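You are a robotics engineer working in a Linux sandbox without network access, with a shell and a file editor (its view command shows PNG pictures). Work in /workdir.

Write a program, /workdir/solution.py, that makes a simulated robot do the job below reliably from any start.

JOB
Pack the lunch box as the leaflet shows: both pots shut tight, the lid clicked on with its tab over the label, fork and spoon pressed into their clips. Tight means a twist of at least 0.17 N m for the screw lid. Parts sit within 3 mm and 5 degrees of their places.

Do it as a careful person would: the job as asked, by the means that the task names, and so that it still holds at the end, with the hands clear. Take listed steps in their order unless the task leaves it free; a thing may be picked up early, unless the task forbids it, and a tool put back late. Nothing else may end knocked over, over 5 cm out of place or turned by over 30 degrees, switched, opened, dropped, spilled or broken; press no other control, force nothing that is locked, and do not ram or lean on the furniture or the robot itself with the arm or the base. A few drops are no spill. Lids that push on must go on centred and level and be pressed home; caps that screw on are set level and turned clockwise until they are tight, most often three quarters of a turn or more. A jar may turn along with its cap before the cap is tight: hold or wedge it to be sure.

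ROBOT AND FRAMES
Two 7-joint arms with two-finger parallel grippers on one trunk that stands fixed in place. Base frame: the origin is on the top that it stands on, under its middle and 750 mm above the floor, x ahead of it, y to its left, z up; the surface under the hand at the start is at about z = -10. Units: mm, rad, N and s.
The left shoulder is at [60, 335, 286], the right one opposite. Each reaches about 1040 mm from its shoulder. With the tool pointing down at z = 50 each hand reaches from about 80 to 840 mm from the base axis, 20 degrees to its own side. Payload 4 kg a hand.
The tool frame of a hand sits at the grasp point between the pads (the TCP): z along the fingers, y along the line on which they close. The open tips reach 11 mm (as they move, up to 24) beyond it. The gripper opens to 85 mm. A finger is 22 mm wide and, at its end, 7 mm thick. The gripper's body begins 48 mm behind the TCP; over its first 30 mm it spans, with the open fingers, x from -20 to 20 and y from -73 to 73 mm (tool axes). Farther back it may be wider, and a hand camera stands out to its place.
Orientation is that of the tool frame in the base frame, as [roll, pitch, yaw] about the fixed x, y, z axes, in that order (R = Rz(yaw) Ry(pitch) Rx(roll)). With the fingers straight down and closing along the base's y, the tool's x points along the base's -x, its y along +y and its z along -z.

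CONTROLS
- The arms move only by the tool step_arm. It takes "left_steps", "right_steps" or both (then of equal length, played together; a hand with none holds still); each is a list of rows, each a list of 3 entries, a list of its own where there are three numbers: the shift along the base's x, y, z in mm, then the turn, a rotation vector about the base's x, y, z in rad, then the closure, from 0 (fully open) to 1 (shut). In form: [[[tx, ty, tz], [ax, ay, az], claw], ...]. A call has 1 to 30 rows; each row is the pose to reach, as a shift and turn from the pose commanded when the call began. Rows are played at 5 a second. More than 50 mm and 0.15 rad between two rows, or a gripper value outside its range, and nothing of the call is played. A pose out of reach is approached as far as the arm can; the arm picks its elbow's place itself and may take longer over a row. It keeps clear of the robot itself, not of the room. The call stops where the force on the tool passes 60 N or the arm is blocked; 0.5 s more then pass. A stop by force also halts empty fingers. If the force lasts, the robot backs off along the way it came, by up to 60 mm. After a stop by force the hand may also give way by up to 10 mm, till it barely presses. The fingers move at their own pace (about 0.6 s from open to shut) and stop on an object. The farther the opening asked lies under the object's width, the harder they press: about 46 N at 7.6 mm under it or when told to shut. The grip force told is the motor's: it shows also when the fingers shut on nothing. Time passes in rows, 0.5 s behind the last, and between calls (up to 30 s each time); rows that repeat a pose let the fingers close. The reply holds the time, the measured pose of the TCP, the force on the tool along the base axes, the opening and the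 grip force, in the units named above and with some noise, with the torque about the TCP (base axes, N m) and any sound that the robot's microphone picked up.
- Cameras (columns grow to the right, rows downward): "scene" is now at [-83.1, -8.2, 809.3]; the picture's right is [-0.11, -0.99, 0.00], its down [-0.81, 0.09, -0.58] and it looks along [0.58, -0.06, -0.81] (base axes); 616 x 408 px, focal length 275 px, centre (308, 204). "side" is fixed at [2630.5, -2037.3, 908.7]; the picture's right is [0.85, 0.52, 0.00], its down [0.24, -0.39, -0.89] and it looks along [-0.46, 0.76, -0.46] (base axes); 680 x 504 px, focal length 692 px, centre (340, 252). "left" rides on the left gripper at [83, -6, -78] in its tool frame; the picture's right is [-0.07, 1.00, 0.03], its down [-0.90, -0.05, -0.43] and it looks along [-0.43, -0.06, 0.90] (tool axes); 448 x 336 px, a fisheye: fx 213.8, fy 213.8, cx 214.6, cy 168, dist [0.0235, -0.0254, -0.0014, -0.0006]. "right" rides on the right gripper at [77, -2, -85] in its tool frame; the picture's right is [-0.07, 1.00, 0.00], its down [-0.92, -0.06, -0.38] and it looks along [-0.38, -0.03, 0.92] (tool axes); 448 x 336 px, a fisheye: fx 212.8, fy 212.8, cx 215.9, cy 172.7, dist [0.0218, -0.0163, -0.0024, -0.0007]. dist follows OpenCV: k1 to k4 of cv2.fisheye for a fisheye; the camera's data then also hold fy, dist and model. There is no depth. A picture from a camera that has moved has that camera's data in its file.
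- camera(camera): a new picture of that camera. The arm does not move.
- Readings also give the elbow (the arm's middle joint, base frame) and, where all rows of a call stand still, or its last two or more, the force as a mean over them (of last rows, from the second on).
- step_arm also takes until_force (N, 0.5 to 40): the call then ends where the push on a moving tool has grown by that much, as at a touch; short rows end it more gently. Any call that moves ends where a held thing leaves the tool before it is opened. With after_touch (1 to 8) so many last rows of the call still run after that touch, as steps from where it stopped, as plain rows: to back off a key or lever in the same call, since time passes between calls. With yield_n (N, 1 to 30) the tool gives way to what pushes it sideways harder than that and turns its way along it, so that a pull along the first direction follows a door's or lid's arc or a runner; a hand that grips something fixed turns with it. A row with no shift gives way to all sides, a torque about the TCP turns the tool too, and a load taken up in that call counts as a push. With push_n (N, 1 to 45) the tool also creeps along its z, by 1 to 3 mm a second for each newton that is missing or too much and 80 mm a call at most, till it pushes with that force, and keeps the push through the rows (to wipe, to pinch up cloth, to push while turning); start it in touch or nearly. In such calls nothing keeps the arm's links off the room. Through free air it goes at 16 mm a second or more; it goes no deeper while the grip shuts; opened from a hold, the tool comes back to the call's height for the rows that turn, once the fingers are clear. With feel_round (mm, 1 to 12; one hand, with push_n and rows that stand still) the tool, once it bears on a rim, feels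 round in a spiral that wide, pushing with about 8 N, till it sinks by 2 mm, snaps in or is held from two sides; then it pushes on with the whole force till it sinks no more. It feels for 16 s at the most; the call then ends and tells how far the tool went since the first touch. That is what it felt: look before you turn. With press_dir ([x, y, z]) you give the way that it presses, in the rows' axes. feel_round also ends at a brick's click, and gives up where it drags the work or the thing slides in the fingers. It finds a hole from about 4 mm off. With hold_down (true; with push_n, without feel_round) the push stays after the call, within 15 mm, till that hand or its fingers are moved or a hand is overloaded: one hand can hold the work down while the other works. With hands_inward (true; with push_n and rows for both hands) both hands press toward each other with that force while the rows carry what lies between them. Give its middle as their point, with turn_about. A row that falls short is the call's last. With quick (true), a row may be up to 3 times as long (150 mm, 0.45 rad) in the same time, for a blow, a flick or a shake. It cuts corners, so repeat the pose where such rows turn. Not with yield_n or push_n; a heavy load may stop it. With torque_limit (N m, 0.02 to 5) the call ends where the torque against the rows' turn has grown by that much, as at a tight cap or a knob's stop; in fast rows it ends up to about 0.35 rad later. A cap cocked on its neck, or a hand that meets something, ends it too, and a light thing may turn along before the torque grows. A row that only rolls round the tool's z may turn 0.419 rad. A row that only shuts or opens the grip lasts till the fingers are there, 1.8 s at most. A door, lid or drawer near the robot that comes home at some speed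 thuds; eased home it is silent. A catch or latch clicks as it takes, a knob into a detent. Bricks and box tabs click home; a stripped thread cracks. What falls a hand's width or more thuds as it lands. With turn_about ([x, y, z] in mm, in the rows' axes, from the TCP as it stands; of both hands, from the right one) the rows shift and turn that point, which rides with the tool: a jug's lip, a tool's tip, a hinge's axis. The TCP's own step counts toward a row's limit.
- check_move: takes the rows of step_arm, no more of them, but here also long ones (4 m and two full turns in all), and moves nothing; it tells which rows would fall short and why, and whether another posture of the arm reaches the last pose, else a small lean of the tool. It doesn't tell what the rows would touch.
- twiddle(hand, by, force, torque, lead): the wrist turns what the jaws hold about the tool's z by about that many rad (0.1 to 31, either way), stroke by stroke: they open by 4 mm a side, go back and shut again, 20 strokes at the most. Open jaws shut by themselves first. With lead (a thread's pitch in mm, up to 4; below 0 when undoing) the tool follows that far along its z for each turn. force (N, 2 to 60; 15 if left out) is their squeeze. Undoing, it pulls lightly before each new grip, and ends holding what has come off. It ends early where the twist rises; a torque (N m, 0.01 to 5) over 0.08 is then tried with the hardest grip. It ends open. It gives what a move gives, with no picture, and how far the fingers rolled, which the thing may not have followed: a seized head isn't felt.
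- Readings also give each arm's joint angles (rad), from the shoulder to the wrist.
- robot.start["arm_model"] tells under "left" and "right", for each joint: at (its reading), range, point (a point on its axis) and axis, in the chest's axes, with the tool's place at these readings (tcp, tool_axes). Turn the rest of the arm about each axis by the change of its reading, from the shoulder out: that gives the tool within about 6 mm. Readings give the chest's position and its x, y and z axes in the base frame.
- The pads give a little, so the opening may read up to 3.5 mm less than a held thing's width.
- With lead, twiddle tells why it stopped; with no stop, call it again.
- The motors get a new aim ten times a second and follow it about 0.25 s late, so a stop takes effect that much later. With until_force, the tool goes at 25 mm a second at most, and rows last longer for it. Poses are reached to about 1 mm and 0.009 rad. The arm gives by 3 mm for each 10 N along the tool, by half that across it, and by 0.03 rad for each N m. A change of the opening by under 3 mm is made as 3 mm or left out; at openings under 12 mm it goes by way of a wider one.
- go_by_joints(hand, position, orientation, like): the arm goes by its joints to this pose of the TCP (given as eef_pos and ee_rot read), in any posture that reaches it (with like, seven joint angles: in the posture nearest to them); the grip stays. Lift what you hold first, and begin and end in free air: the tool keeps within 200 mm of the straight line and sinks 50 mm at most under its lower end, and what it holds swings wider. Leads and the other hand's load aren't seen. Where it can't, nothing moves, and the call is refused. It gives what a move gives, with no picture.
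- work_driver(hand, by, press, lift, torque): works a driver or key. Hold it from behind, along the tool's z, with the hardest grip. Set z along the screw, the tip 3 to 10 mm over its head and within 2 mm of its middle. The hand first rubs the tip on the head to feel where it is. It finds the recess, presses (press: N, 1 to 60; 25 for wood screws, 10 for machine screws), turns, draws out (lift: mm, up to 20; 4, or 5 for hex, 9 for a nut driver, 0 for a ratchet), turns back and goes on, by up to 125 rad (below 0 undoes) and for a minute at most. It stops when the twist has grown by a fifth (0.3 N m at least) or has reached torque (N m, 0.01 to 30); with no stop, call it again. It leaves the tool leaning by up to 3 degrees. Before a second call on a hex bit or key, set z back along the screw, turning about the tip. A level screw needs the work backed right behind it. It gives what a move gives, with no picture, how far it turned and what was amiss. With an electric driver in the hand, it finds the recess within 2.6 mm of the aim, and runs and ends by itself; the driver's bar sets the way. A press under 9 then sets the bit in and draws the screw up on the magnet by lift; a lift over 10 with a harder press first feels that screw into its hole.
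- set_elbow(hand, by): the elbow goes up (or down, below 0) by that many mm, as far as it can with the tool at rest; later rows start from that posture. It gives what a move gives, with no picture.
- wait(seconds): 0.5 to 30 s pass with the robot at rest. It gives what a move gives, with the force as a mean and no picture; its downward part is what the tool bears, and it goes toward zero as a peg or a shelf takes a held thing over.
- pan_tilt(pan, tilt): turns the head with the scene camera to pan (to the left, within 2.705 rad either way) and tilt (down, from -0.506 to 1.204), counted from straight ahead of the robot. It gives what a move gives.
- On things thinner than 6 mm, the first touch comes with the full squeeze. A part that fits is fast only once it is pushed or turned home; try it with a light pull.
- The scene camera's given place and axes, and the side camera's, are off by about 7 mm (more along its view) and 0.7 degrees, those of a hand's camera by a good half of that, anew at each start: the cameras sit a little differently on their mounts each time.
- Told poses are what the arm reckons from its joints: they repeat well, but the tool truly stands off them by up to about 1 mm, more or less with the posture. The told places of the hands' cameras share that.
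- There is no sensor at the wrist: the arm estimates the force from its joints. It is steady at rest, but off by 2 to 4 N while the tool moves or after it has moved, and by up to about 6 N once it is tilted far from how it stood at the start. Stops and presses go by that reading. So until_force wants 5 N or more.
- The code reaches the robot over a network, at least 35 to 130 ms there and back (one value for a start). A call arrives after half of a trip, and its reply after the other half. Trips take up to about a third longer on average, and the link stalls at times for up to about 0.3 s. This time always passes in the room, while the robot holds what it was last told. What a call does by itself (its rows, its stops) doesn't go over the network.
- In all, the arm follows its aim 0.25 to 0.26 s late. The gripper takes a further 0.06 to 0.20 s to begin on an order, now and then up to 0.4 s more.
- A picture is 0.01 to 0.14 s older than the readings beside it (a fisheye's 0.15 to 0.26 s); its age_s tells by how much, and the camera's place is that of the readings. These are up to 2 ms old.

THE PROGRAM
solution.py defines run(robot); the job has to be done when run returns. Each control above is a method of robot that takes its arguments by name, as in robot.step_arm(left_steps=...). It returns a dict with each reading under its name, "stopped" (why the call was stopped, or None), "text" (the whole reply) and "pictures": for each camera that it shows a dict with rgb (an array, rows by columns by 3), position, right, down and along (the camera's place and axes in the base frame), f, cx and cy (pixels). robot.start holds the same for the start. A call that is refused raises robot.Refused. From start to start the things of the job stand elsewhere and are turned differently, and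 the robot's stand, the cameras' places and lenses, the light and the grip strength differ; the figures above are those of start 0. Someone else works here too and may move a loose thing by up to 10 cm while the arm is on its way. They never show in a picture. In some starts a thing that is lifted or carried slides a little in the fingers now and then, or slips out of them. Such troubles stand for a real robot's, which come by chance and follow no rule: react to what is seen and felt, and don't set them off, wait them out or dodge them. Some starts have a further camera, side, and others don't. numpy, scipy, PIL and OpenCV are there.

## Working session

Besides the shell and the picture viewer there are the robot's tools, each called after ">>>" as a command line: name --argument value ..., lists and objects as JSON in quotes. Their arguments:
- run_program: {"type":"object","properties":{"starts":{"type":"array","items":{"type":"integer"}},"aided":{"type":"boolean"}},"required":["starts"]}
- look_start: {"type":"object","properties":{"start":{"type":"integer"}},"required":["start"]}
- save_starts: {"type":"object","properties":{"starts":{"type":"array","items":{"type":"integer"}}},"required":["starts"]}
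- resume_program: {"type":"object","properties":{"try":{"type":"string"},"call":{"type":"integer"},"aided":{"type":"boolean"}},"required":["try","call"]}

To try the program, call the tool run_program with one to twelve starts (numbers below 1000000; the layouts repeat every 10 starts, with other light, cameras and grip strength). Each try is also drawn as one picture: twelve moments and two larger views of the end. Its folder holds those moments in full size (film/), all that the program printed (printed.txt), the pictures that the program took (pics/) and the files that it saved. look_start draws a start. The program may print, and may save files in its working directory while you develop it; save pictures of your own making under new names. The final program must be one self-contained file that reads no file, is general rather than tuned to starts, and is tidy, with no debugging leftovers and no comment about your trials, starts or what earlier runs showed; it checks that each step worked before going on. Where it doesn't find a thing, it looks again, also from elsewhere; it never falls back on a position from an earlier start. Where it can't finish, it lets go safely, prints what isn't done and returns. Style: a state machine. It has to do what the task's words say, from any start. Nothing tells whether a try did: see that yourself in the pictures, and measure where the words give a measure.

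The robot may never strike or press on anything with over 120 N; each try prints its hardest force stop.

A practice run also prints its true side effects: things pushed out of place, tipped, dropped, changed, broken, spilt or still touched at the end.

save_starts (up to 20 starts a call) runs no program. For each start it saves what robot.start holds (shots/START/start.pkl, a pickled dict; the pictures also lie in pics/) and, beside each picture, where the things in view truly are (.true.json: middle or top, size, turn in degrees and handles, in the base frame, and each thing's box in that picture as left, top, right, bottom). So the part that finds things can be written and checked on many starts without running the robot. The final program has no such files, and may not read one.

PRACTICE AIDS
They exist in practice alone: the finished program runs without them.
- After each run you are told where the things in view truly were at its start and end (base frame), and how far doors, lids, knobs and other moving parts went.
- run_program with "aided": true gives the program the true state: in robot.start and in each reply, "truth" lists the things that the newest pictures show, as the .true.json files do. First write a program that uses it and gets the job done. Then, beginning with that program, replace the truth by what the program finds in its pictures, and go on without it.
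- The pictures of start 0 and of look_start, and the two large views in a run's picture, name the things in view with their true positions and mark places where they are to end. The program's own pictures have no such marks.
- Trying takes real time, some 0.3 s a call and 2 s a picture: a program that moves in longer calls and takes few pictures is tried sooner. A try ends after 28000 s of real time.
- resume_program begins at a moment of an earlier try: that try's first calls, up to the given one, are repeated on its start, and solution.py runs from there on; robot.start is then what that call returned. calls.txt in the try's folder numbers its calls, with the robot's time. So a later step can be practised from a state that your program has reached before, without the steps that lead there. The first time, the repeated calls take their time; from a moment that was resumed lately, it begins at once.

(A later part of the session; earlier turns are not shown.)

```bash
cd /workdir && sed -n 300,370p src/h_packer.py; cat src/e_hand.py; cat exp/log.py
```

```text
            hidden = bench.solids(part.kind, view.tcp @ self.held)
            if part is not bench.lid and (back == stops[0] or bench.over_box(view.camera)):
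                bench.track_box([view], hidden)
            if back and part.base and not bench.track_part(part.base, [view], hidden) and part.tries < 2:
                raise Trouble(f"the {part.base.kind} does not show where it was put")
        self.target = self.best_target(hand, inverse(self.held), bench.goal(part))[1]
        hand.go(at_height(self.target, height), pace=25)
        return State.SEAT

    def seat(self):
        part, bench, hand, target = self.part, self.bench, self.hand, self.target
        hand.settle(at_height(target, hand.tcp[2, 3] - 4))
        if part.how.push:
            part.snaps = self.link.snaps
            self.insert(target)
        else:
            fall = bench.relief(target, part).overlaps(target, self.openings()[1:])[0]
            target = raised(target, 1.04 * fall + 0.8)
            if not hand.lower(raised(target, 5), 4, 6):
                hand.settle(raised(target, 5))
                hand.lower(target, 1.5, 6)
        excess = hand.tcp[2, 3] - target[2, 3]
        if excess > (part.proud + part.play if part.how.push else 7):
            hand.ease_off(8)
            raise Trouble(f"the {part.kind} stops {excess:.0f} mm over its place")
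        part.fast = part.fastening == "slot" and abs(excess) < 1.8
        return State.RELEASE

    def insert(self, target):
        """Lowers the part into its seat. Where it comes down on an edge instead, it is tried a little
        to and fro. For a divider the height tells the edge: the rim, where it has to go away from
        the end that bears, then the guides, then the notch."""
        part, hand = self.part, self.hand
        entry = part.how.entry * self.bench.scale
        height, across, along = entry, iter((-1, 2, -3, 4, -2)), iter((0.7, -1.4, 2.1, -2.8, 1.4))
        for _ in range(5):
            hand.go(at_height(target, min(target[2, 3] + height + 4, hand.tcp[2, 3])), pace=8)
            hand.settle(at_height(target, hand.tcp[2, 3]))
            unloaded = hand.read("wrist_torque")
            hand.lower(raised(target, -5), 2, 5.5)
            height = hand.tcp[2, 3] - target[2, 3]
            if height < part.proud + part.play:
                hand.press(part.how.push, target[2, 3] - 3)
                return
            if "divider" in part.kind and height > entry - 6:
                hand.press(5, hand.tcp[2, 3] - 2)
                shift = (-np.sign(np.cross(UP, hand.read("wrist_torque") - unloaded) @ target[:3, 0]), 0, 0)
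            else:
                shift = (next(along), 0, 0) if "divider" in part.kind and height < 30 else (0, next(across), 0)
            hand.ease_off(4)
            target = target @ pose(shift)

    def release(self):
        part, hand = self.part, self.hand
        part.pose, part.packed = hand.tcp @ self.held, True
        height = part.pose[2, 3] if part.fastening in ("snap", "screw") else self.bench.goal(part)[2, 3]
        part.pose = upright(part.pose, height)
        hand.ease_off()
        self.let_go()
        return State.CHECK

    def let_go(self):
        hand = self.hand
        hand.set_gap(self.openings()[2])
        self.held = None
        hand.go(raised(hand.tcp, 25), pace=6)
        hand.go(at_height(hand.tcp, max(hand.tcp[2, 3], self.bench.cruise)), pace=15)

    def check(self):
        """Measures all that is packed against the box."""
        bench = self.bench


# ---------------------------------------------------------------------------
# The arms
# ---------------------------------------------------------------------------

class Trouble(Exception):
    """A step did not go as it should."""


class OutOfReach(Trouble):
    """An arm fell short of its goal."""


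class Link:
    """The robot, with its newest readings and a count of the snaps that it has heard."""

    def __init__(self, robot):
        self.robot, self.readings, self.snaps = robot, dict(robot.start), 0

    def call(self, control, **arguments):
        try:
            reply = getattr(self.robot, control)(**arguments)
        except self.robot.Refused as refusal:
            raise Trouble(f"{control} was refused: {refusal}")
        self.readings.update(reply)
        for line in reply.get("text", "").splitlines():
            self.snaps += line.startswith("heard") and ("snap" in line or "click" in line)
        return reply


def tip_reach(gap):
    """How far the finger tips lie beyond the TCP at this opening."""
    return np.sqrt(57.5 ** 2 - (gap / 2 - 5.5) ** 2) - 33.0


def gripper(gap):
    """The gripper as convex bodies in the tool frame; the two pads come first."""
    y, z = gap / 2, tip_reach(gap)

    def bar(half_width, *section):
        return np.array([(x, y + out, z - up) for x in (-half_width, half_width) for out, up in section])

    pad = prism(11, 18.75, 4.8, y, y + 6.6)[:, [0, 2, 1]] + (0, 0, z - 18.75)
    bracket = bar(7.5, (6.6, 4), (9.7, 6.2), (13.5, 11), (13.5, 46), (6.6, 46))
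    knuckle = np.vstack([bar(19.5, (1.5, 44.5), (7.5, 38.5), (11.7, 40.3), (13.5, 44.5), (13.5, 50)),
                         block((-19.5, 19.5), (6, 20), (-83, -72))])
    lever = np.vstack([bar(14, (13, 45), (31, 45), (31, 57)), block((-14, 14), (25, 68), (-85,))])
    palm = block((-38, 38), (-40, 40), (-140, -65))
    return [body * (1, side, 1) for body in (pad, bracket, knuckle, lever) for side in (1, -1)] + [palm]


def centred(held, period):
    """The pose in the tool frame that a part takes as the fingers shut on it."""
    skew = wrap(yaw_of(held), PI / 2) if period else 0
    held = nudged(held, np.r_[0, 0, 0, 0, 0, -skew])
    held[1, 3] = 0
    return held


@lru_cache(maxsize=None)
def skin(gap):
    """Points all over the gripper and its camera, in the tool frame."""
    bodies = gripper(gap) + [block((38, 78, 118), (-32, 0, 32), (-120, -58))]
    points = np.vstack([np.linspace(body[:, None], body[None], 9).reshape(-1, 3) for body in bodies])
    return points[np.unique(np.round(points / (2, 1, 2)), axis=0, return_index=True)[1]]


class Hand:
    OPEN = 85.0
    NEAREST = 245.0  # from shoulder to wrist, with the elbow fully bent
    STIFFNESS = np.array([1, 1, 1, 1, 0.25, 0.25, 0.25]) * 1e6  # of the joints, in N mm / rad

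    def __init__(self, link, side):
        self.link, self.side = link, side
        self.sign = 1 if side == "left" else -1
        self.model = link.readings["arm_model"][side]
        joints = np.array(self.model["point"], float)
        self.shoulder = np.r_[joints[0, :2], joints[1, 2]] + link.readings["chest position"]
        self.length = norm(joints[3] - joints[1]) + norm(joints[5] - joints[3])
        self.wrist = norm(self.model["tcp"] - joints[5])
        self.asked = min(self.gap, self.OPEN)
        self.mount_error, self.balance = np.eye(4), np.ones(3)
        self.unloaded, self.strain = 0.0, np.zeros(6)

    def read(self, name):
        return np.array(self.link.readings[f"{self.side}_{name}"], float)

    @property
    def tcp(self):
        return pose(self.read("eef_pos"), Rotation.from_euler("xyz", self.read("ee_rot")).as_rotvec())

    @property
    def gap(self):
        return float(self.read("finger_gap"))

    @property
    def squeeze(self):
        return float(self.read("finger_force"))

    @property
    def push(self):
        return self.read("ft_force")[2] - self.unloaded

    def look(self):
        time.sleep(0.35)  # a picture is older than its readings
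        picture = self.link.call("camera", camera=self.side)["pictures"][self.side]
        view = View(picture, self.mount_error, self.balance)
        view.tcp, view.gap, view.squeeze = self.tcp, self.gap, self.squeeze
        view.fingers = [apply(self.tcp, body) for body in gripper(self.gap)]
        view.clear = view.lit * (1 - view.cover(view.fingers, 2))
        return view

    def balance_white(self, views):
        """The gripper is grey."""
        grey = np.mean([view.rgb[view.cover(view.fingers, -6) * view.lit > 0.5].mean(0) for view in views], 0)
        self.balance = self.balance * grey.mean() / grey

    # Reach

    def spare_reach(self, T):
        distance = norm(T[:3, 3] - self.wrist * T[:3, 2] - self.shoulder)
        return min(self.length - distance, distance - self.NEAREST)

    def within_reach(self, T):
        """The pose, shifted along the line from the shoulder as far as it has to be."""
        out = np.r_[unit((T[:3, 3] - self.shoulder)[:2]), 0]
        shifted = [pose(d * out) @ T for d in sorted(range(-400, 101, 5), key=abs)]
        return next((S for S in shifted if self.spare_reach(S) > 15), T)

    def bearing(self, place):
        return np.arctan2(place[1] - self.shoulder[1], place[0] - self.shoulder[0])

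    def winding(self, T):
        """About how far the last joint stands from its middle at this pose, anticlockwise."""
        return wrap(yaw_of(T) - self.bearing(T[:3, 3]))

    def above(self, place, winding=0.0):
        return self.within_reach(hand_pose(place, self.bearing(place) + winding))

    def round_trip(self):
        """Windings from which the camera sees a place from all sides, the nearest first."""
        return np.array([2.3, 0.8, -0.8, -2.3]) * (1 if self.winding(self.tcp) > 0 else -1)

    def effort(self, T):
        """A cost that grows as the pose nears the end of the arm's reach or of its last joint."""
        spare, winding = min(self.spare_reach(T), self.spare_reach(raised(T, 70))), abs(self.winding(T))
        return 0.4 * winding ** 2 + 200 * max(winding - 2.5, 0) + 3 * ramp(spare, 150, 0) + 5 * max(20 - spare, 0)

    @property
    def home(self):
        return self.above(self.shoulder + (500, self.sign * 170, 0))

    @property
    def wound_up(self):
        """Whether the shoulder has drifted far from its usual posture."""
        first, second, third = self.read("joint angles")[:3]
        return abs(first) > 1.6 or second < 0.05 or abs(third) > 1.2

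    def straighten(self):
        """Goes home by the joints, into the posture nearest to elbow up and last joint at its middle."""
        try:
            self.link.call("go_by_joints", hand=self.side, position=self.home[:3, 3].tolist(),
                           orientation=[PI, 0.0, float(yaw_of(self.home))], like=[0, 0.55, 0, 1.2, 0, 1.4, 0])
        except Trouble as trouble:
            print(trouble)

    # Moves through the air

    def rows(self, steps, **options):
        """Plays these steps from the present aim; gives why the call was stopped, or ''."""
        claw = float(np.clip(1 - self.asked / self.OPEN, 0, 1))
        rows = [[list(map(float, s[:3])), list(map(float, s[3:])), claw] for s in steps]
        reply = self.link.call("step_arm", **{f"{self.side}_steps": rows}, **options)
        if reply["stopped"]:
            self.strain = np.zeros(6)
        return reply["stopped"] or ""

    def line(self, step, count, **options):
        count = int(np.clip(np.ceil(count), 1, 30))
        return self.rows([np.array(step, float) * (k + 1) / count for k in range(count)], **options)

    def path(self, goals, pace):
        """Poses that lead through the goals, never turning the last joint across its end."""
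        poses, now = [], self.tcp
        wound = -self.sign * self.read("joint angles")[6]
        wound += wrap(self.winding(now) - wound)
        for goal in goals:
            spin = self.winding(goal) - wound + self.bearing(goal[:3, 3]) - self.bearing(now[:3, 3])
            if abs(wrap(spin)) < 0.2 and norm((goal - now)[:2, 3]) < 30:
                spin = wrap(spin)
            step = difference(nudged(now, np.r_[0, 0, 0, 0, 0, spin]), goal)
            lean = level((0, 0, 0), -spin)[:3, :3] @ step[3:]
            rows = max(norm(step[:3]) / pace, (abs(spin) + norm(lean)) / 0.145)
            speeds = np.r_[0.4, np.ones(max(int(np.ceil(rows - 0.8)), 0)), 0.4]
            for t in np.cumsum(speeds) / speeds.sum():
                poses.append(nudged(nudged(now, t * np.r_[step[:3], lean]), np.r_[0, 0, 0, 0, 0, t * spin]))
            wound += spin - self.bearing(goal[:3, 3]) + self.bearing(now[:3, 3])
            now = goal
        return poses

    def go(self, *goals, gap=None, pace=45):
        """Through free air along these poses."""
        self.asked = self.asked if gap is None else gap
        poses, origin = self.path(goals, pace), self.tcp
        while poses:
            stopped = self.rows([difference(origin, T) for T in poses[:21]])
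            if stopped and "left the tool" not in stopped:
                raise Trouble(f"the {self.side} arm was stopped: {stopped}")
            if stopped:
                misses = [difference(self.tcp, T) * LEVERS for T in poses[:21]]
                reached = int(np.argmin(norm(np.array(misses))))
                origin, poses = self.tcp, poses[reached:]
            else:
                origin, poses = poses[:21][-1], poses[21:]
        miss = difference(self.tcp, goals[-1])
        if norm(miss[:3]) > 15 or norm(miss[3:]) > 0.08:
            raise OutOfReach(f"the {self.side} arm fell short by {norm(miss[:3]):.0f} mm")

    def travel(self, goal, height, gap=None, pace=45):
        """To the goal, crossing at this height at least."""
        ends = [self.within_reach(at_height(T, height)) for T in (self.tcp, goal) if T[2, 3] < height - 3]
        if gap is not None and self.tcp[2, 3] < height - 25:
            self.go(ends.pop(0), pace=20)
        self.go(*ends, goal, gap=gap, pace=pace)

    def park(self):
        if norm((self.home - self.tcp)[:3, 3]) > 20:
            self.travel(self.home, max(min(self.tcp[2, 3] + 80, 170), 130))
        if self.wound_up:
            self.straighten()

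    def settle(self, goal):
        """Takes out the small error that a move leaves."""
        for _ in range(3):
            miss = difference(self.tcp, goal)
            if norm(miss[:3]) < 0.5 and norm(miss[3:]) < 0.005:
                break
            self.line(miss, max(norm(miss[:3]) / 10, norm(miss[3:]) / 0.1))

    def set_gap(self, gap):
        self.asked = gap
        self.rows(np.zeros((3, 6)))

    def grip(self, first, last):
        """Shuts to the first opening, and then anew a little further each time till it feels a hold."""
        for gap in np.arange(first, last - 0.1, -0.7):
            if gap < first:
                self.set_gap(first + 4)
            self.set_gap(gap)
            if self.squeeze > 1.2:
                break

    # Moves in touch

    def lower(self, goal, pace=5.0, force=8):
        """Straight to the goal, unless it is stopped twice at one place; tells whether it was."""
        self.unloaded = self.read("ft_force")[2]
        for _ in range(4):
            before = self.tcp
            step = difference(before, goal)
            if "force" not in self.line(step, norm(step[:3]) / pace, until_force=force):
                return False
            if norm((self.tcp - before)[:3, 3]) < 2:
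                break
            pace = min(pace, 2)
        return True

    def touch(self, lowest):
        """Comes to rest on what lies below; gives the height of the finger tips there."""
        if self.lower(lowest, 2.5, 6):
            self.press(6, lowest[2, 3])
        if self.tcp[2, 3] < lowest[2, 3] + 1.5:
            raise Trouble(f"the {self.side} fingers met nothing")
        return self.tcp[2, 3] - tip_reach(self.gap)

    def give(self):
        """The step of the aim that adds a newton of push straight down and none sideways."""
        T, place, columns = pose(self.link.readings["chest position"]), self.tcp[:3, 3], []
        for point, axis, angle in zip(np.array(self.model["point"]), np.array(self.model["axis"]),
                                      self.read("joint angles") - self.model["at"]):
            turning = T[:3, :3] @ axis
            columns.append(np.r_[np.cross(turning, place - apply(T, point)), turning])
            T = T @ pose(point, angle * axis) @ pose(-point)
        jacobian = np.array(columns).T
        return -jacobian @ (jacobian[2] / self.STIFFNESS) - (0, 0, 0.28, 0, 0, 0)

    def press(self, force, lowest):
        """From a touch, pushes down till the force is reached, a snap is heard or the TCP is
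        at the lowest height."""
        snaps = self.link.snaps
        for _ in range(12):
            missing, before = force - self.push, self.push
            if missing < 1.5 or self.link.snaps > snaps or self.tcp[2, 3] < lowest:
                break
            step = self.give() * min(0.9 * missing, 12)
            self.strain += step
            self.line(step, -step[2] / 2.5)
            # Where the work gave way, the arm did not bend as the step had allowed for.
            spare = step - self.give() * (self.push - before)
            if spare[2] < -2.5 and self.strain.any():
                self.strain -= spare
                self.line(-spare * (1, 1, 0, 1, 1, 1), 1)

    def ease_off(self, lift=0.0):
        """Takes the push away as it was built up, and then rises."""
        back, self.strain = -self.strain, np.zeros(6)
        steps = list(np.linspace(0, back, int(back[2] / 6) + 2)[1:])
        goal = raised(self.tcp, lift)
        if self.rows(steps + [back + (0, 0, min(h, lift), 0, 0, 0) for h in np.arange(4, lift + 4, 4)]) and lift:
            self.go(goal, pace=10)


import pickle, zlib, time as _time, traceback
np.set_printoptions(precision=2,suppress=True,linewidth=200)
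NAME={'mini quiche':'quiche','lunch box lid':'box lid','lunch fork':'fork','lunch spoon':'spoon'}
LOG=[];CALLS=[];TRACE=[];P=[None];LAST=[None]
def note(*a): TRACE.append('%4d %6.1f '%(len(CALLS),P[0].link.readings['time'])+' '.join(str(x) for x in a))
_print=print
def print(*a): _print('[%d]'%len(CALLS),*a);note('>>>',*a)
_call=Link.call
def call(self,control,**a):
    r=_call(self,control,**a);R=self.readings;pk=P[0];s=pk.hand.side
    if control=='step_arm': s='left' if 'left_steps' in a else 'right'
    if control=='camera' and a['camera']!='scene': s=a['camera']
    h=[h for h in pk.hands if h.side==s][0]
    extra=[l for l in r.get('text','').split('\n') if not l.startswith(('left','right','time','chest','head','stopped'))] if control!='camera' else []
    CALLS.append(dict(control=control,side=s,t=R['time'],tcp=h.tcp,F=h.read('ft_force'),T=h.read('wrist_torque'),gap=h.gap,ff=h.read('finger_force'),q=h.read('joint angles'),stopped=r.get('stopped'),extra=extra,opts={k:v for k,v in a.items() if 'steps' not in k},last=a.get(s+'_steps',[None])[-1],n=len(a.get(s+'_steps',[]))))
    if (r.get('stopped') and 'until' not in str(a.keys())) or any('heard' in e for e in extra): note('   !',(r.get('stopped') or '')[:110],' '.join(extra)[:120])
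    if control=='camera' and a['camera']!='scene':
        pic=dict(r['pictures'][s]);pic['rgb']=None;b=pk.bench
        LAST[0]=r.get('truth')
        LOG.append(dict(n=len(CALLS),side=s,pic=pic,truth=r.get('truth'),gap=h.gap,ff=h.squeeze,tcp=h.tcp,M=h.mount_error,bal=h.balance,box=b.box,scale=b.scale,held=pk.held,state=pk.state,part=b.parts.index(pk.part) if pk.part else None,parts=[(p.pose,p.packed,p.fast) for p in b.parts]))
    return r
Link.call=call
def truepose(t,sc):
    k=NAME.get(t['name'],t['name'])
    T=level(t['centre'],np.radians(t['yaw']))
    V=np.vstack([c for _,c in SHAPES[k]]);mid=(V.min(0)+V.max(0))/2
    if k=='box lid': mid[1]=-4.3
    return T@pose(-mid*sc)
def versus(kind,T,frame):
    c=[t for t in LAST[0] or [] if NAME.get(t['name'],t['name'])==kind]
    if not c or T is None: return ''
    t=min(c,key=lambda t:norm(T[:3,3]-t['centre']));Q=truepose(t,P[0].bench.scale);per=HANDLING[kind].period
    return 'true-est %s yaw %.1f tilt %s'%((frame[:3,:3].T@(Q-T)[:3,3]).round(1),np.degrees(wrap(yaw_of(Q)-yaw_of(T),per)) if per else 0,t.get('tilt'))
_fit=Fit.__init__;FITS=[]
def fit(self,*a,**k): _fit(self,*a,**k);FITS.append((self.merit,self.x))
Fit.__init__=fit
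_ih=Bench.in_hand
def in_hand(self,kind,held,first,now,*a):
    n=len(FITS);r=_ih(self,kind,held,first,now,*a);note('   in hand'+' SLID'*(r is not held),*['%.2f %s'%(m,(x*(1,1,1,57,57,57)).round(1)) for m,x in FITS[n:]],versus(kind,now.tcp@held,now.tcp),'gap',P[0].hand.gap);return r
Bench.in_hand=in_hand
_ex=Packer.excess
def excess(self): r=_ex(self);note('   excess %.2f push %.1f'%(r,self.hand.push),self.hand.read('wrist_torque'));return r
Packer.excess=excess
def wrapstate(name):
    f=getattr(Packer,name)
    def g(self):
        self.state=name;n=len(FITS);r=f(self);b=self.bench;p=self.part;h=self.hand
        m='m '+' '.join('%d'%(100*m) for m,_ in FITS[n:n+13]) if len(FITS)>n else ''
        if name=='choose': note('==',r.name,p and p.kind)
        elif name=='calibrate': note(name,m,b.box[:3,3],b.scale,[(difference(np.eye(4),h.mount_error)*LEVERS,h.balance) for h in self.hands])
        elif name=='check': note(name,h.side,m,' '.join('%s%s'%(q.kind[:3],(b.box[:3,:3].T@b.error(q)[:3])[:2].round(1)) +('%.1f'%np.degrees(b.error(q)[5]) if q.how.period else '') for q in b.parts if q.packed and (q is p or q is p.base or norm(b.error(q)[:2])>1.2)),versus(p.kind,p.pose,b.box))
        elif name in('locate','grasp'): note(name,h.side,m,versus(p.kind,p.pose,h.tcp),'gap',h.gap,h.read('finger_force'),'w %.1f'%h.winding(h.tcp))
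        elif name=='seat': note(name,'->',r.name,'d',difference(self.target,h.tcp)[:3],'push %.1f'%h.push,'w %.1f'%h.winding(h.tcp),'yaw %.0f'%np.degrees(wrap(yaw_of(h.tcp)-yaw_of(b.box))))
        elif name=='take_stock': note(name,[(q.kind,versus(q.kind,q.pose,b.box)) for q in b.parts if q is p])
        elif name!='release': note(name,h.side,m)
        return r
    setattr(Packer,name,g)
for st in State:
    if st is not State.END: wrapstate(st.name.lower())
_lower=Hand.lower
def lower(self,goal,*a):
    r=_lower(self,goal,*a)
    if P[0].state=='seat' and r and P[0].part.how.push: note('   met at %.1f'%(self.tcp[2,3]-P[0].target[2,3]),(inverse(P[0].target)@goal)[:2,3].round(1))
    return r
Hand.lower=lower
_touch=Hand.touch
def touch(self,g):
    r=_touch(self,g)
    if P[0].state in('calibrate','find_label'): note('   touch',self.side,'%.2f'%r)
    return r
Hand.touch=touch
Packer.MOST_TROUBLES=6;Packer.MOST_TRIES=7
def run(robot):
    P[0]=pk=Packer(robot);pk.state=''
    try: pk.run()
    except Exception: note(traceback.format_exc());print(traceback.format_exc().splitlines()[-1])
    finally:
        pickle.dump(dict(log=LOG,calls=CALLS,start=robot.start.get('truth')),open('log.pkl','wb'));open('trace.txt','w').write('\n'.join(TRACE)+'\n')
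```

```bash
cd /workdir && cat src/f_bench.py src/c_kinds.py
```

```text
# ---------------------------------------------------------------------------
# What is known of the board and the things on it
# ---------------------------------------------------------------------------

class Relief:
    """The heights of the obstacles about a place, each widened by several margins."""

    CELL, SIZE = 0.5, 640
    MARGINS = {0: 6.0, 1: 2.0, 3: 2.0, 6: 0.7, 10: 0.2}  # with the cost of each mm by which one is entered

    def __init__(self, middle, ground, bodies):
        self.middle = middle[:2]
        heights = np.full((self.SIZE, self.SIZE), ground + 1.5, np.float32)
        for corners in sorted(bodies, key=lambda corners: corners[:, 2].max()):
            cv2.fillConvexPoly(heights, cv2.convexHull(self.cells(corners)), corners[:, 2].max())
        self.layers = np.dstack([
            cv2.dilate(heights, cv2.getStructuringElement(cv2.MORPH_ELLIPSE, (int(2 * m / self.CELL) + 1,) * 2))
            for m in self.MARGINS])

    def cells(self, points):
        return np.int32(np.round((points[:, :2] - self.middle) / self.CELL + self.SIZE / 2))

    def overlaps(self, T, gaps):
        """For each margin, how much higher the hand would have to be at these openings."""
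        return self.depths(apply(T, np.vstack([skin(round(gap)) for gap in gaps])))

    def depths(self, points):
        columns, rows = self.cells(points).clip(0, self.SIZE - 1).T
        return (self.layers[rows, columns] - points[:, 2:]).max(0).clip(0)

    def crowding(self, T, gaps):
        return self.overlaps(T, gaps).clip(0, 30) @ list(self.MARGINS.values())


class Bench:
    SEEN = 0.42  # the least merit of a fit at which a thing counts as seen

    def __init__(self):
        self.parts = leaflet()
        self.lid = next(part for part in self.parts if part.kind == "box lid")
        self.box, self.scale = None, 1.02
        self.rear = None  # the leaflet leans back from behind this y of the box's first place
        self.first_place = None

    @property
    def ground(self):
        return self.box[2, 3]

    @property
    def cruise(self):
        """The height of the TCP at which an empty hand clears everything."""
        return self.ground + 112

    @property
    def skyline(self):
        """The height of the highest thing on the board."""
        return self.ground + (72 if self.lid.packed else RIM) * self.scale

    def beside(self, left, height):
        """A place over the box's long axis, so far to the robot's left."""
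        return apply(self.box, (left * np.sign(self.box[1, 0]), 0, height))

    def bodies(self, kind, T):
        return [(colour, apply(T, corners * self.scale)) for colour, corners in SHAPES[kind]]

    def solids(self, kind, T):
        return [corners for _, corners in self.bodies(kind, T)]

    def known(self):
        return [part for part in self.parts if part.pose is not None]

    def rider(self, part):
        """The part that sits on this one, if any."""
        return next((other for other in self.parts if other.packed and other.base is part), None)

    def goal(self, part):
        base = self.box if part.base is None else part.base.pose
        return base @ level(part.place * self.scale, part.yaw)

    def error(self, part):
        """The step from where the part is to the nearest of its goals that look alike."""
        goal, period = self.goal(part), part.how.period
        turn = wrap(yaw_of(goal) - yaw_of(part.pose), period) if period else 0
        return np.r_[(goal - part.pose)[:2, 3], 0, 0, 0, turn]

    def is_off(self, part):
        """Whether a packed part is worth correcting; less so once that has been tried."""
        if "divider" in part.kind:
            return abs(self.error(part)[:3] @ part.pose[:3, 1]) > 1.8 + 0.35 * part.corrections
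        if "lid" in part.kind or part.fast or (self.lid.packed and part.base is not self.lid):
            return False
        error = self.error(part) + (self.error(part.base) if part.kind == "quiche" else 0)
        allowed = min((1.5 if part.how.drag else 2.2) + 0.35 * part.corrections + 0.4 * bool(self.rider(part)), 3)
        return norm(error[:2]) > allowed or abs(np.degrees(error[5])) > 1.6 * allowed

    def in_sight(self, part):
        rider = self.rider(part)
        covered = part.base is not self.lid if self.lid.packed else rider and rider.fastening
        return part.packed and not covered

    def forget(self, part):
        while self.rider(part):
            self.forget(self.rider(part))
        part.last, part.pose = part.pose, None
        part.packed, part.fast, part.astray = False, False, True

    def turn_up(self, part, T):
        """Notes where a part was found. It stays astray unless it stands on the board or about at its goal."""
        part.pose = T
        if tilt_of(T) > 0.14:
            return
        if part.base is None or part.base.packed:
            error, seat = self.error(part), self.goal(part)[2, 3]
            near = norm(error * LEVERS) < 7 if part.fastening else norm(error[:2]) < 18
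            part.packed = near and abs(T[2, 3] - seat) < part.proud + 4
        low, span = (seat, part.proud) if part.packed else (self.ground, 7 * (part.kind in CUTLERY))
        z = np.clip(T[2, 3], low, low + span)
        if part.packed or (abs(T[2, 3] - z) < 4 and not self.over_box(T)):
            part.pose, part.astray = upright(T, z), False

    def move_box(self, box):
        for part in self.parts:
            if part.packed:
                part.pose = box @ inverse(self.box) @ part.pose
        self.box = box

    def move_part(self, part, T):
        """A lid takes along what it sits on."""
        if part.packed and part is self.lid:
            self.move_box(T @ inverse(part.pose) @ self.box)
        elif part.packed and "lid" in part.kind:
            part.base.pose = upright(T, part.base.pose[2, 3])
        part.pose = T

    def lies_on(self, kind, T, place):
        outline = cv2.convexHull(np.float32(np.vstack(self.solids(kind, T))[:, :2]))
        return cv2.pointPolygonTest(outline, (float(place[0]), float(place[1])), True) > -3

    def over_box(self, T):
        return self.lies_on("box", self.box, T[:3, 3])

    def walls(self):
        """The walls of the box as (pose, corners); y is across each."""
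        walls = []
        for k, (half, out) in enumerate(((BOX_X, BOX_Y), (BOX_Y, BOX_X)) * 2):
            T = self.box @ level((0, 0, 0), k * PI / 2) @ pose((0, out * self.scale, 0))
            walls.append((T, apply(T, block((-half, half), (-WALL, 0), (0, RIM)) * self.scale)))
        return walls

    def screens(self, view, T):
        """The walls and dividers that stand between the camera and a part."""
        dividers = [(part.pose, self.solids(part.kind, part.pose)[0])
                    for part in self.parts if part.packed and "divider" in part.kind]
        between = []
        for wall, corners in self.walls() + dividers:
            eye, part = apply(inverse(wall), [view.eye, T[:3, 3]])[:, 1]
            if eye * part < 0 and abs(part) > 8 and T[2, 3] < corners[:, 2].max() - 15:
                between.append(corners)
        return between

    def mirrors(self, view):
        """The walls whose outside is seen at so flat an angle that it takes the colour of the board."""
        eyes = [(apply(inverse(wall), view.eye), wall, corners) for wall, corners in self.walls()]
        return [np.vstack([corners, corners + 8 * wall[:3, 1]])
                for eye, wall, corners in eyes if 0.01 < eye[1] / eye[2] < 0.25]

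    def relief(self, T, without):
        """What a hand may meet round a part that lies at T."""
        bodies = [corners for _, corners in self.walls()] + [apply(self.box, prism(BOX_X, BOX_Y, 8, FLOOR + 1.5))]
        bodies += [apply(self.first_place, block((-260, 260), (self.rear + z / 2, self.rear + 200), (z + 20,)))
                   for z in range(0, 260, 20)]
        for part in self.known():
            if part is not without:
                bodies += self.solids(part.kind, part.pose)
        lowest = np.vstack(self.solids(without.kind, T))[:, 2].min()
        return Relief(T[:3, 3], self.ground if lowest > self.ground - 5 else lowest - 1, bodies)

    def mark_places(self):
        for part in self.parts:
            part.home = part.pose
        corners = np.vstack([c for part in self.known() for c in self.solids(part.kind, part.pose)])
        self.first_place, self.rear = self.box, apply(inverse(self.box), corners)[:, 1].max() + 12

    def outward(self, place):
        """The direction away from the board, at a place beside it."""
        return self.first_place[:3, :3] @ unit((apply(inverse(self.first_place), place) / (350, 130, np.inf)) ** 3)

    def headroom(self, place):
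        """The place at a height where a hand may turn without meeting the leaflet."""
        behind = apply(inverse(self.first_place), place)[1] - self.rear
        return np.r_[place[:2], self.ground + max(125, 205 + 2 * behind)]

    # Measuring

    def calibrate(self, views, with_scale):
        """Fits the box at its known height and the way a camera really sits on its hand.
        Gives the box's pose, the scale and the camera's error."""
        def build(x, view):
            shift = view.camera @ inverse(view.told @ pose(x[4:7], x[7:]))
            return [("teal", apply(shift @ self.box @ level((*x[:2], 0), x[2]), SHAPES["box"][0][1] * x[3]))]

        fit = Fit(build, [0, 0, 0, self.scale, 0, 0, 0, 0, 0, 0],
                  [10, 10, 0.1, 0.03 * with_scale, 3, 3, 5, 0.006, 0.006, 0.006],
                  views, (14, 10, 6, 3, 2, 2), self.mirrors)
        if fit.merit < 0.55:
            raise Trouble("a camera's views of the box do not agree")
        return self.box @ level((*fit.x[:2], 0), fit.x[2]), fit.x[3], pose(fit.x[4:7], fit.x[7:])

    def refine(self, kind, T, views, hidden=(), leeway=5.0):
        """The merit and the pose of a thing that lies near T."""
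        turn = 0.016 * leeway * bool(HANDLING[kind].period)
        lift, pitch = (3, 0.05) if kind in CUTLERY and not self.over_box(T) else (0, 0)
        fit = Fit(lambda x, view: self.bodies(kind, T @ pose(x[:3], x[3:])), np.zeros(6),
                  (leeway, leeway, lift, 0, pitch, turn), views, (8, 4, 2, 2),
                  lambda view: list(hidden) + (self.mirrors(view) if kind == "box" else self.screens(view, T)))
        return fit.merit, T @ pose(fit.x[:3], fit.x[3:])

    def guesses(self, kind, views, frame, spans, count):
        return search(self.bodies(kind, np.eye(4)), HANDLING[kind].period, views, frame, spans, count)

    def candidates(self, kind, views, guesses, hidden=()):
        """The (rank, pose) of those guesses at which a fit sees the thing, best first."""
        found = []
        for score, T in guesses:
            steep = sorted(views, key=lambda view: -view.sight(T[:3, 3]))[:4]
            for turn in (0, PI / 2) if kind == "ice pack" else (0,):
                if score > 0.12:
                    merit, fitted = self.refine(kind, T @ level((0, 0, 0), turn), steep, hidden)
                    found += [(merit + score, fitted)] * int(merit > self.SEEN)
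        return sorted(found, key=first_item, reverse=True)

    def find_near(self, kind, T, views, span, hidden=()):
        """The pose of a thing within the span about T, turned as little as may be; or None."""
        period = HANDLING[kind].period
        guesses = self.guesses(kind, views, level(T[:3, 3], yaw_of(T)), (span, span), 2)
        for _, found in self.candidates(kind, views, guesses, hidden):
            turn = yaw_of(found) - yaw_of(T)
            return found @ level((0, 0, 0), (wrap(turn, period) if period else 0) - turn)
        return None

    def track(self, kind, T, views, span, hidden=()):
        """The pose of a thing that should still lie at T, or else within the span; or None.
        A single view says little along some directions, so it has to show a shift clearly."""
        merit, found = self.refine(kind, T, views, hidden)
        if len(views) == 1:
            steady = self.refine(kind, T, views, hidden, 0.25)
            merit, found = steady if steady[0] > max(merit - 0.15, 0.6) else (merit, found)
        other = self.find_near(kind, T, views, span, hidden) if merit < 0.82 else None
        better = other is not None and self.refine(kind, other, views, hidden)[0] > merit + 0.15
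        return other if better or merit < 0.6 else found

    def track_box(self, views, hidden=()):
        kind, T = ("box lid", self.lid.pose) if self.lid.packed else ("box", self.box)
        found = self.track(kind, T, views, 120, hidden)
        if found is None:
            raise Trouble("the box is not where it was")
        self.move_box(found @ inverse(T) @ self.box)

    def track_part(self, part, views, hidden=()):
        """Measures a packed part anew; tells whether it is there."""
        rider = self.rider(part)
        hidden = list(hidden) + (self.solids(rider.kind, rider.pose) if rider else [])
        found = part.pose if part is self.lid else self.track(part.kind, part.pose, views, 15, hidden)
        if found is not None:
            self.move_part(part, found)
        return found is not None

    def in_hand(self, kind, held, first, now):
        """The pose of a part in the tool frame, from how it has slid between two views; None if it is gone."""
        def fit(view):
            return Fit(lambda x, view: self.bodies(kind, view.tcp @ pose(x[:3], x[3:]) @ held),
                       np.zeros(6), (3, 1, 3, 0, 0.05, 0.01), [view], (12, 6, 3, 2, 2))

        before, after = fit(first), fit(now)
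        if now.gap < first.gap - 2.2 or (now.squeeze < 0.8 and after.merit < 0.4 and after.tint < 0.5):
            return None
        across = np.r_[np.cross(unit(held[:3, 3] - apply(inverse(now.tcp), now.eye)), (0, 1, 0)), 0, 0, 0]
        slide = min(abs(across @ after.x), abs(across @ (after.x - before.x)))
        clear = after.merit > 0.65 and slide > (1.5 if before.merit > 0.65 else 4)
        return pose(after.x[:3], after.x[3:]) @ held if clear and kind in ("box lid", *CUTLERY) else held

    def is_taken(self, T):
        return self.over_box(T) or any(self.lies_on(part.kind, part.pose, T[:3, 3]) for part in self.known())

    def take_stock(self, views):
        """Gives each part that has no place the best candidate that is not something else."""
        for count in (3, 20):
            found, wanted = [], [part for part in self.parts if part.pose is None]
            for kind in sorted({part.kind for part in wanted}):
                guesses = self.guesses(kind, views, raised(self.box, 6 * (kind in CUTLERY)), (470, 260), count)
                guesses = [(score, T) for score, T in guesses if not self.is_taken(T)][:6]
                found += [(rank, kind, T) for rank, T in self.candidates(kind, views, guesses)]
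            for _, kind, T in sorted(found, key=first_item, reverse=True):
                twins = [part for part in wanted if part.kind == kind and part.pose is None]
                ways = [30 if part.astray or part.home is None else norm((part.home - T)[:2, 3]) for part in twins]
                if twins and not self.is_taken(T):
                    twins[np.argmin(ways)].pose = T


# ---------------------------------------------------------------------------
# The parts of the set, as coloured convex bodies at scale 1; the scale is measured.
# Each origin lies on the part's underside. The box's x points to the right of
# someone who faces the label.
# ---------------------------------------------------------------------------

def prism(half_x, half_y, radius, *heights):
    return np.vstack([rounded(half_x, half_y, radius, z) for z in heights])


def ellipse(middle, half_x, half_y, z):
    return turned((1, z)) * (half_x, half_y, 1) + (middle, 0, 0)


RIM, FLOOR, WALL = 51.0, 3.8, 2.3
BOX_X, BOX_Y = 107.9, 74.8
PITCH = 4.0  # of the screw lid's thread
POT = turned((19.3, 0), (22.1, 24), (20.2, 35))
CUTLERY = ("fork", "spoon")
HANDLE = block((-38, 43), (-5.5, 5.5), (0, 8))
SHAPES = {
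    "box": [("teal", prism(BOX_X, BOX_Y, 8, FLOOR, RIM))],
    "long divider": [("yellow", block((-104.5, 104.5), (-1.4, 1.4), (0, 38)))],
    "short divider": [("green", block((-71.5, 71.5), (-1.4, 1.4), (0, 38)))],
    "raisin pot": [("orange", POT), ("dark", turned((18.5, 35)))],
    "dip pot": [(None, POT), ("white", turned((20, 35)))],
    "screw lid": [("red", turned((24, 0), (24, 11.2)))],
    "snap lid": [("blue", turned((23.8, 0), (23.9, 11.3)))],
    "baking cup": [("pink", turned((19.5, 0), (26.7, 21.3)))],
    "quiche": [("crust", turned((18, 0), (23.5, 22), (23.5, 25.2)))],
    "clementine": [("orange", turned(*[(25 * np.sin(a) ** 0.23, 19 * (1 - np.cos(a)))
                                      for a in np.linspace(0.2, PI - 0.2, 11)]))],
    "ice pack": [("ice", np.vstack([prism(25.3, 25.3, 5.5, 3.5, 20.9),
                                    prism(21.8, 21.8, 2, 0, 24.4)]))]
    + [("white", apply(level((0, 0, 24.6), k * PI / 3), block((-14, 14), (-1.2, 1.2), (0,))))
       for k in range(3)],
    "box lid": [("teal", prism(110.5, 77.2, 10, 0, 11)),
                ("white", block((-37.3, 37.3), (-6.5, 6.5), (12, 27.4)))]
    + [(colour, block((x - 4.2, x + 4.2), (y - 9, y + 9), (12, 22)))
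       for colour, y in (("yellow", -44), ("purple", 44)) for x in (-47.3, 0)],
    "fork": [("yellow", HANDLE),
             ("yellow", np.vstack([block((x,), (-y, y), (2.2, 5.8)) for x, y in ((43, 5.5), (52, 10.4), (82, 9))]))],
    "spoon": [("purple", HANDLE),
              ("purple", np.vstack([ellipse(61.5, 19.7, 14.1, 8), ellipse(61.5, 13, 9, 3)]))],
}


# period: the turn after which the part looks the same; 0 if it is round.
# width: across the fingers; held: their opening on it; shut: the first and the last opening to ask
# for a hold; loose: the one to let it go; tips: their height over its underside; offsets: where
# along it to take it.
# entry: how far it goes into its seat; push: the force in N for that, 0 if it is only set down.
# top, spread: where the tips press on it and their opening then; drag: whether it may be dragged;
# inside: the opening at which the fingers fill it; soft: whether it gives too easily to be felt.
Handling = namedtuple("Handling", "period width held shut loose tips offsets entry push top spread drag inside soft",
                      defaults=(0, 0, False, 0, False))
HANDLING = {
    "box": Handling(PI, 0, 0, (), 0, 0, (), 0, 0),
    "long divider": Handling(PI, 3, 2, (0, 0), 14, 20, (12, -12, 55, -55), 47, 10, 38),
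    "short divider": Handling(PI, 3, 2, (0, 0), 14, 20, (19, -19, 48, -48), 47, 10, 38),
    "raisin pot": Handling(0, 44, 44, (43, 40), 48.5, 13, (0,), 0, 0, 34.7, 30, True),
    "dip pot": Handling(0, 44, 44, (43.3, 40), 48.5, 13, (0,), 0, 0, 34.7, 30, True),
    "screw lid": Handling(0, 48, 47, (41, 41), 53, 3.5, (0,), 9, 7, 11, 28, True),
    "snap lid": Handling(0, 48, 47, (41, 41), 53, 3.5, (0,), 9, 12, 11, 28, True),
    "baking cup": Handling(0, 53, 37, (37, 37), 47, 6, (0,), 0, 0, 2, 0, True, 19, True),
    "quiche": Handling(0, 47, 44, (44, 42.5), 49, 14, (0,), 0, 0),
    "clementine": Handling(0, 50, 48, (47.3, 45), 52, 12, (0,), 0, 0),
    "ice pack": Handling(PI, 51, 51, (47.5, 47.5), 55, 15, (0,), 0, 0, 24.4, 24, True),
    "box lid": Handling(2 * PI, 13, 12, (0, 0), 28, 14, (0,), 8, 10, 27.4),
    "fork": Handling(2 * PI, 11, 10, (0, 0), 20, 1, (0,), 6, 8, 8),
    "spoon": Handling(2 * PI, 11, 10, (0, 0), 20, 1, (0,), 6, 8, 8),
}


class Part:
    """A part with its place on its base, which is another part or else the box."""

    def __init__(self, kind, place, yaw=0.0, base=None, fastening=None, proud=0.0, play=2.5):
        self.kind, self.how = kind, HANDLING[kind]
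        self.place, self.yaw, self.base, self.fastening = np.array(place, float), yaw, base, fastening
        self.proud, self.play = proud, play  # its height in its seat until it is fastened, and how that varies
        self.pose = self.home = self.last = None  # where it is, stood at first, and was before it got lost
        self.packed = self.fast = self.astray = False
        self.tries = self.corrections = 0
        self.snaps = 0  # how many had been heard when it was set on its seat


def leaflet():
    """The parts in the order and at the places that the leaflet shows."""
    left, right, front, back = -70.5, 70.5, -36.5, 36.5
    dividers = [Part("long divider", (0, 0, FLOOR), fastening="slot", proud=7)]
    dividers += [Part("short divider", (x, 0, FLOOR), PI / 2, fastening="slot", proud=7) for x in (-35, 35)]
    pots = [Part("raisin pot", (left, front, FLOOR)), Part("dip pot", (left, back, FLOOR))]
    caps = [Part("screw lid", (0, 0, 26.2), base=pots[0], fastening="screw", proud=6, play=7),
            Part("snap lid", (0, 0, 26), base=pots[1], fastening="snap", proud=5.5)]
    cups = [Part("baking cup", (0, y, FLOOR)) for y in (front, back)]
    quiches = [Part("quiche", (0, 0, 2.6), base=cup) for cup in cups]
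    sides = [Part("ice pack", (right, front, FLOOR)), Part("clementine", (right, back, FLOOR))]
    lid = Part("box lid", (0, 0, 43.5), fastening="snap", proud=1.5)
    cutlery = [Part(kind, (-23.5, y, 15.9), base=lid, fastening="snap", proud=1.5, play=4.5)
               for kind, y in (("fork", -44), ("spoon", 44))]
    return dividers + pots + caps + cups + quiches + sides + [lid] + cutlery


def grain(image):
    """The edges of an image as two channels that hold their strength and doubled direction."""
    slope = cv2.Sobel(image, cv2.CV_32F, 1, 0) + 1j * cv2.Sobel(image, cv2.CV_32F, 0, 1)
    doubled = np.atleast_3d(slope ** 2).sum(2)
    return np.dstack([doubled.real, doubled.imag])


def top_view(views, colour, grid, heights):
    """Three channels over a level grid: where the colour shows at two heights, and the edges at
    the upper one. Steep views count most."""
    total, seen = 0, 0.01
    for view in views:
        low, high = (view.project(grid + z * UP) for z in heights)
        weight = sample(view.clear, low) * sample(view.clear, high) * unit(view.eye - grid)[..., 2] ** 4
        mask = np.minimum(sample(view.mask(colour), low), sample(view.mask(colour), high))
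        edges = grain(np.log(sample(view.rgb, high) + 0.1))
        total = total + weight[..., None] * np.dstack([mask, edges / (norm(edges)[..., None] + 1)])
        seen = seen + weight[..., None]
    return np.float32(total / seen)


def search(shape, period, views, frame, spans, count):
    """The best (score, pose) at which the shape may stand, within the spans along a level frame."""
    radius = max(norm(corners[:, :2]).max() for _, corners in shape)
    cell = 5.0 if radius > 120 else 2.5
    yaws = np.arange(0, period, 1.6 * cell / radius) if period else [0]
    half, middle = int(radius / cell) + 5, np.intp(np.array(spans) / cell)
    xs, ys = np.meshgrid(*(np.arange(-n - half, n + half + 1) * cell for n in middle))
    scores = np.zeros((len(yaws), *(2 * middle[::-1] + 1)), np.float32)
    colours = [colour for colour in dict(shape) if colour]
    for colour in colours:
        bodies = [corners for c, corners in shape if c == colour]
        z = np.vstack(bodies)[:, 2]
        layer = top_view(views, colour, apply(frame, np.dstack([xs, ys, 0 * xs])),
                         z.min() + np.ptp(z) * np.array([0.3, 0.92]))
        for score, yaw in zip(scores, yaws):
            inside = np.zeros((2 * half + 1,) * 2, np.uint8)
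            for corners in bodies:
                flat = apply(level((0, 0, 0), yaw), corners)[:, :2] / cell + half
                cv2.fillConvexPoly(inside, cv2.convexHull(np.int32(np.round(flat * 8))), 1, shift=3)
            away = cv2.distanceTransform(1 - inside, cv2.DIST_L2, 3)
            ring, edges = (away > 1.2) & (away < 4.4), grain(np.float32(inside))
            pattern = np.dstack([inside / inside.sum() - ring / ring.sum(), edges / norm(edges).sum()])
            score += cv2.matchTemplate(layer, np.float32(pattern), cv2.TM_CCORR) / (2 * len(colours))
    best, found = scores.max(0), []
    for _ in range(count):
        row, column = np.unravel_index(best.argmax(), best.shape)
        place = np.r_[((column, row) - middle) * cell, 0]
        found.append((float(best[row, column]), frame @ level(place, yaws[scores[:, row, column].argmax()])))
        cv2.circle(best, (int(column), int(row)), 15, -1, -1)
    return found
```

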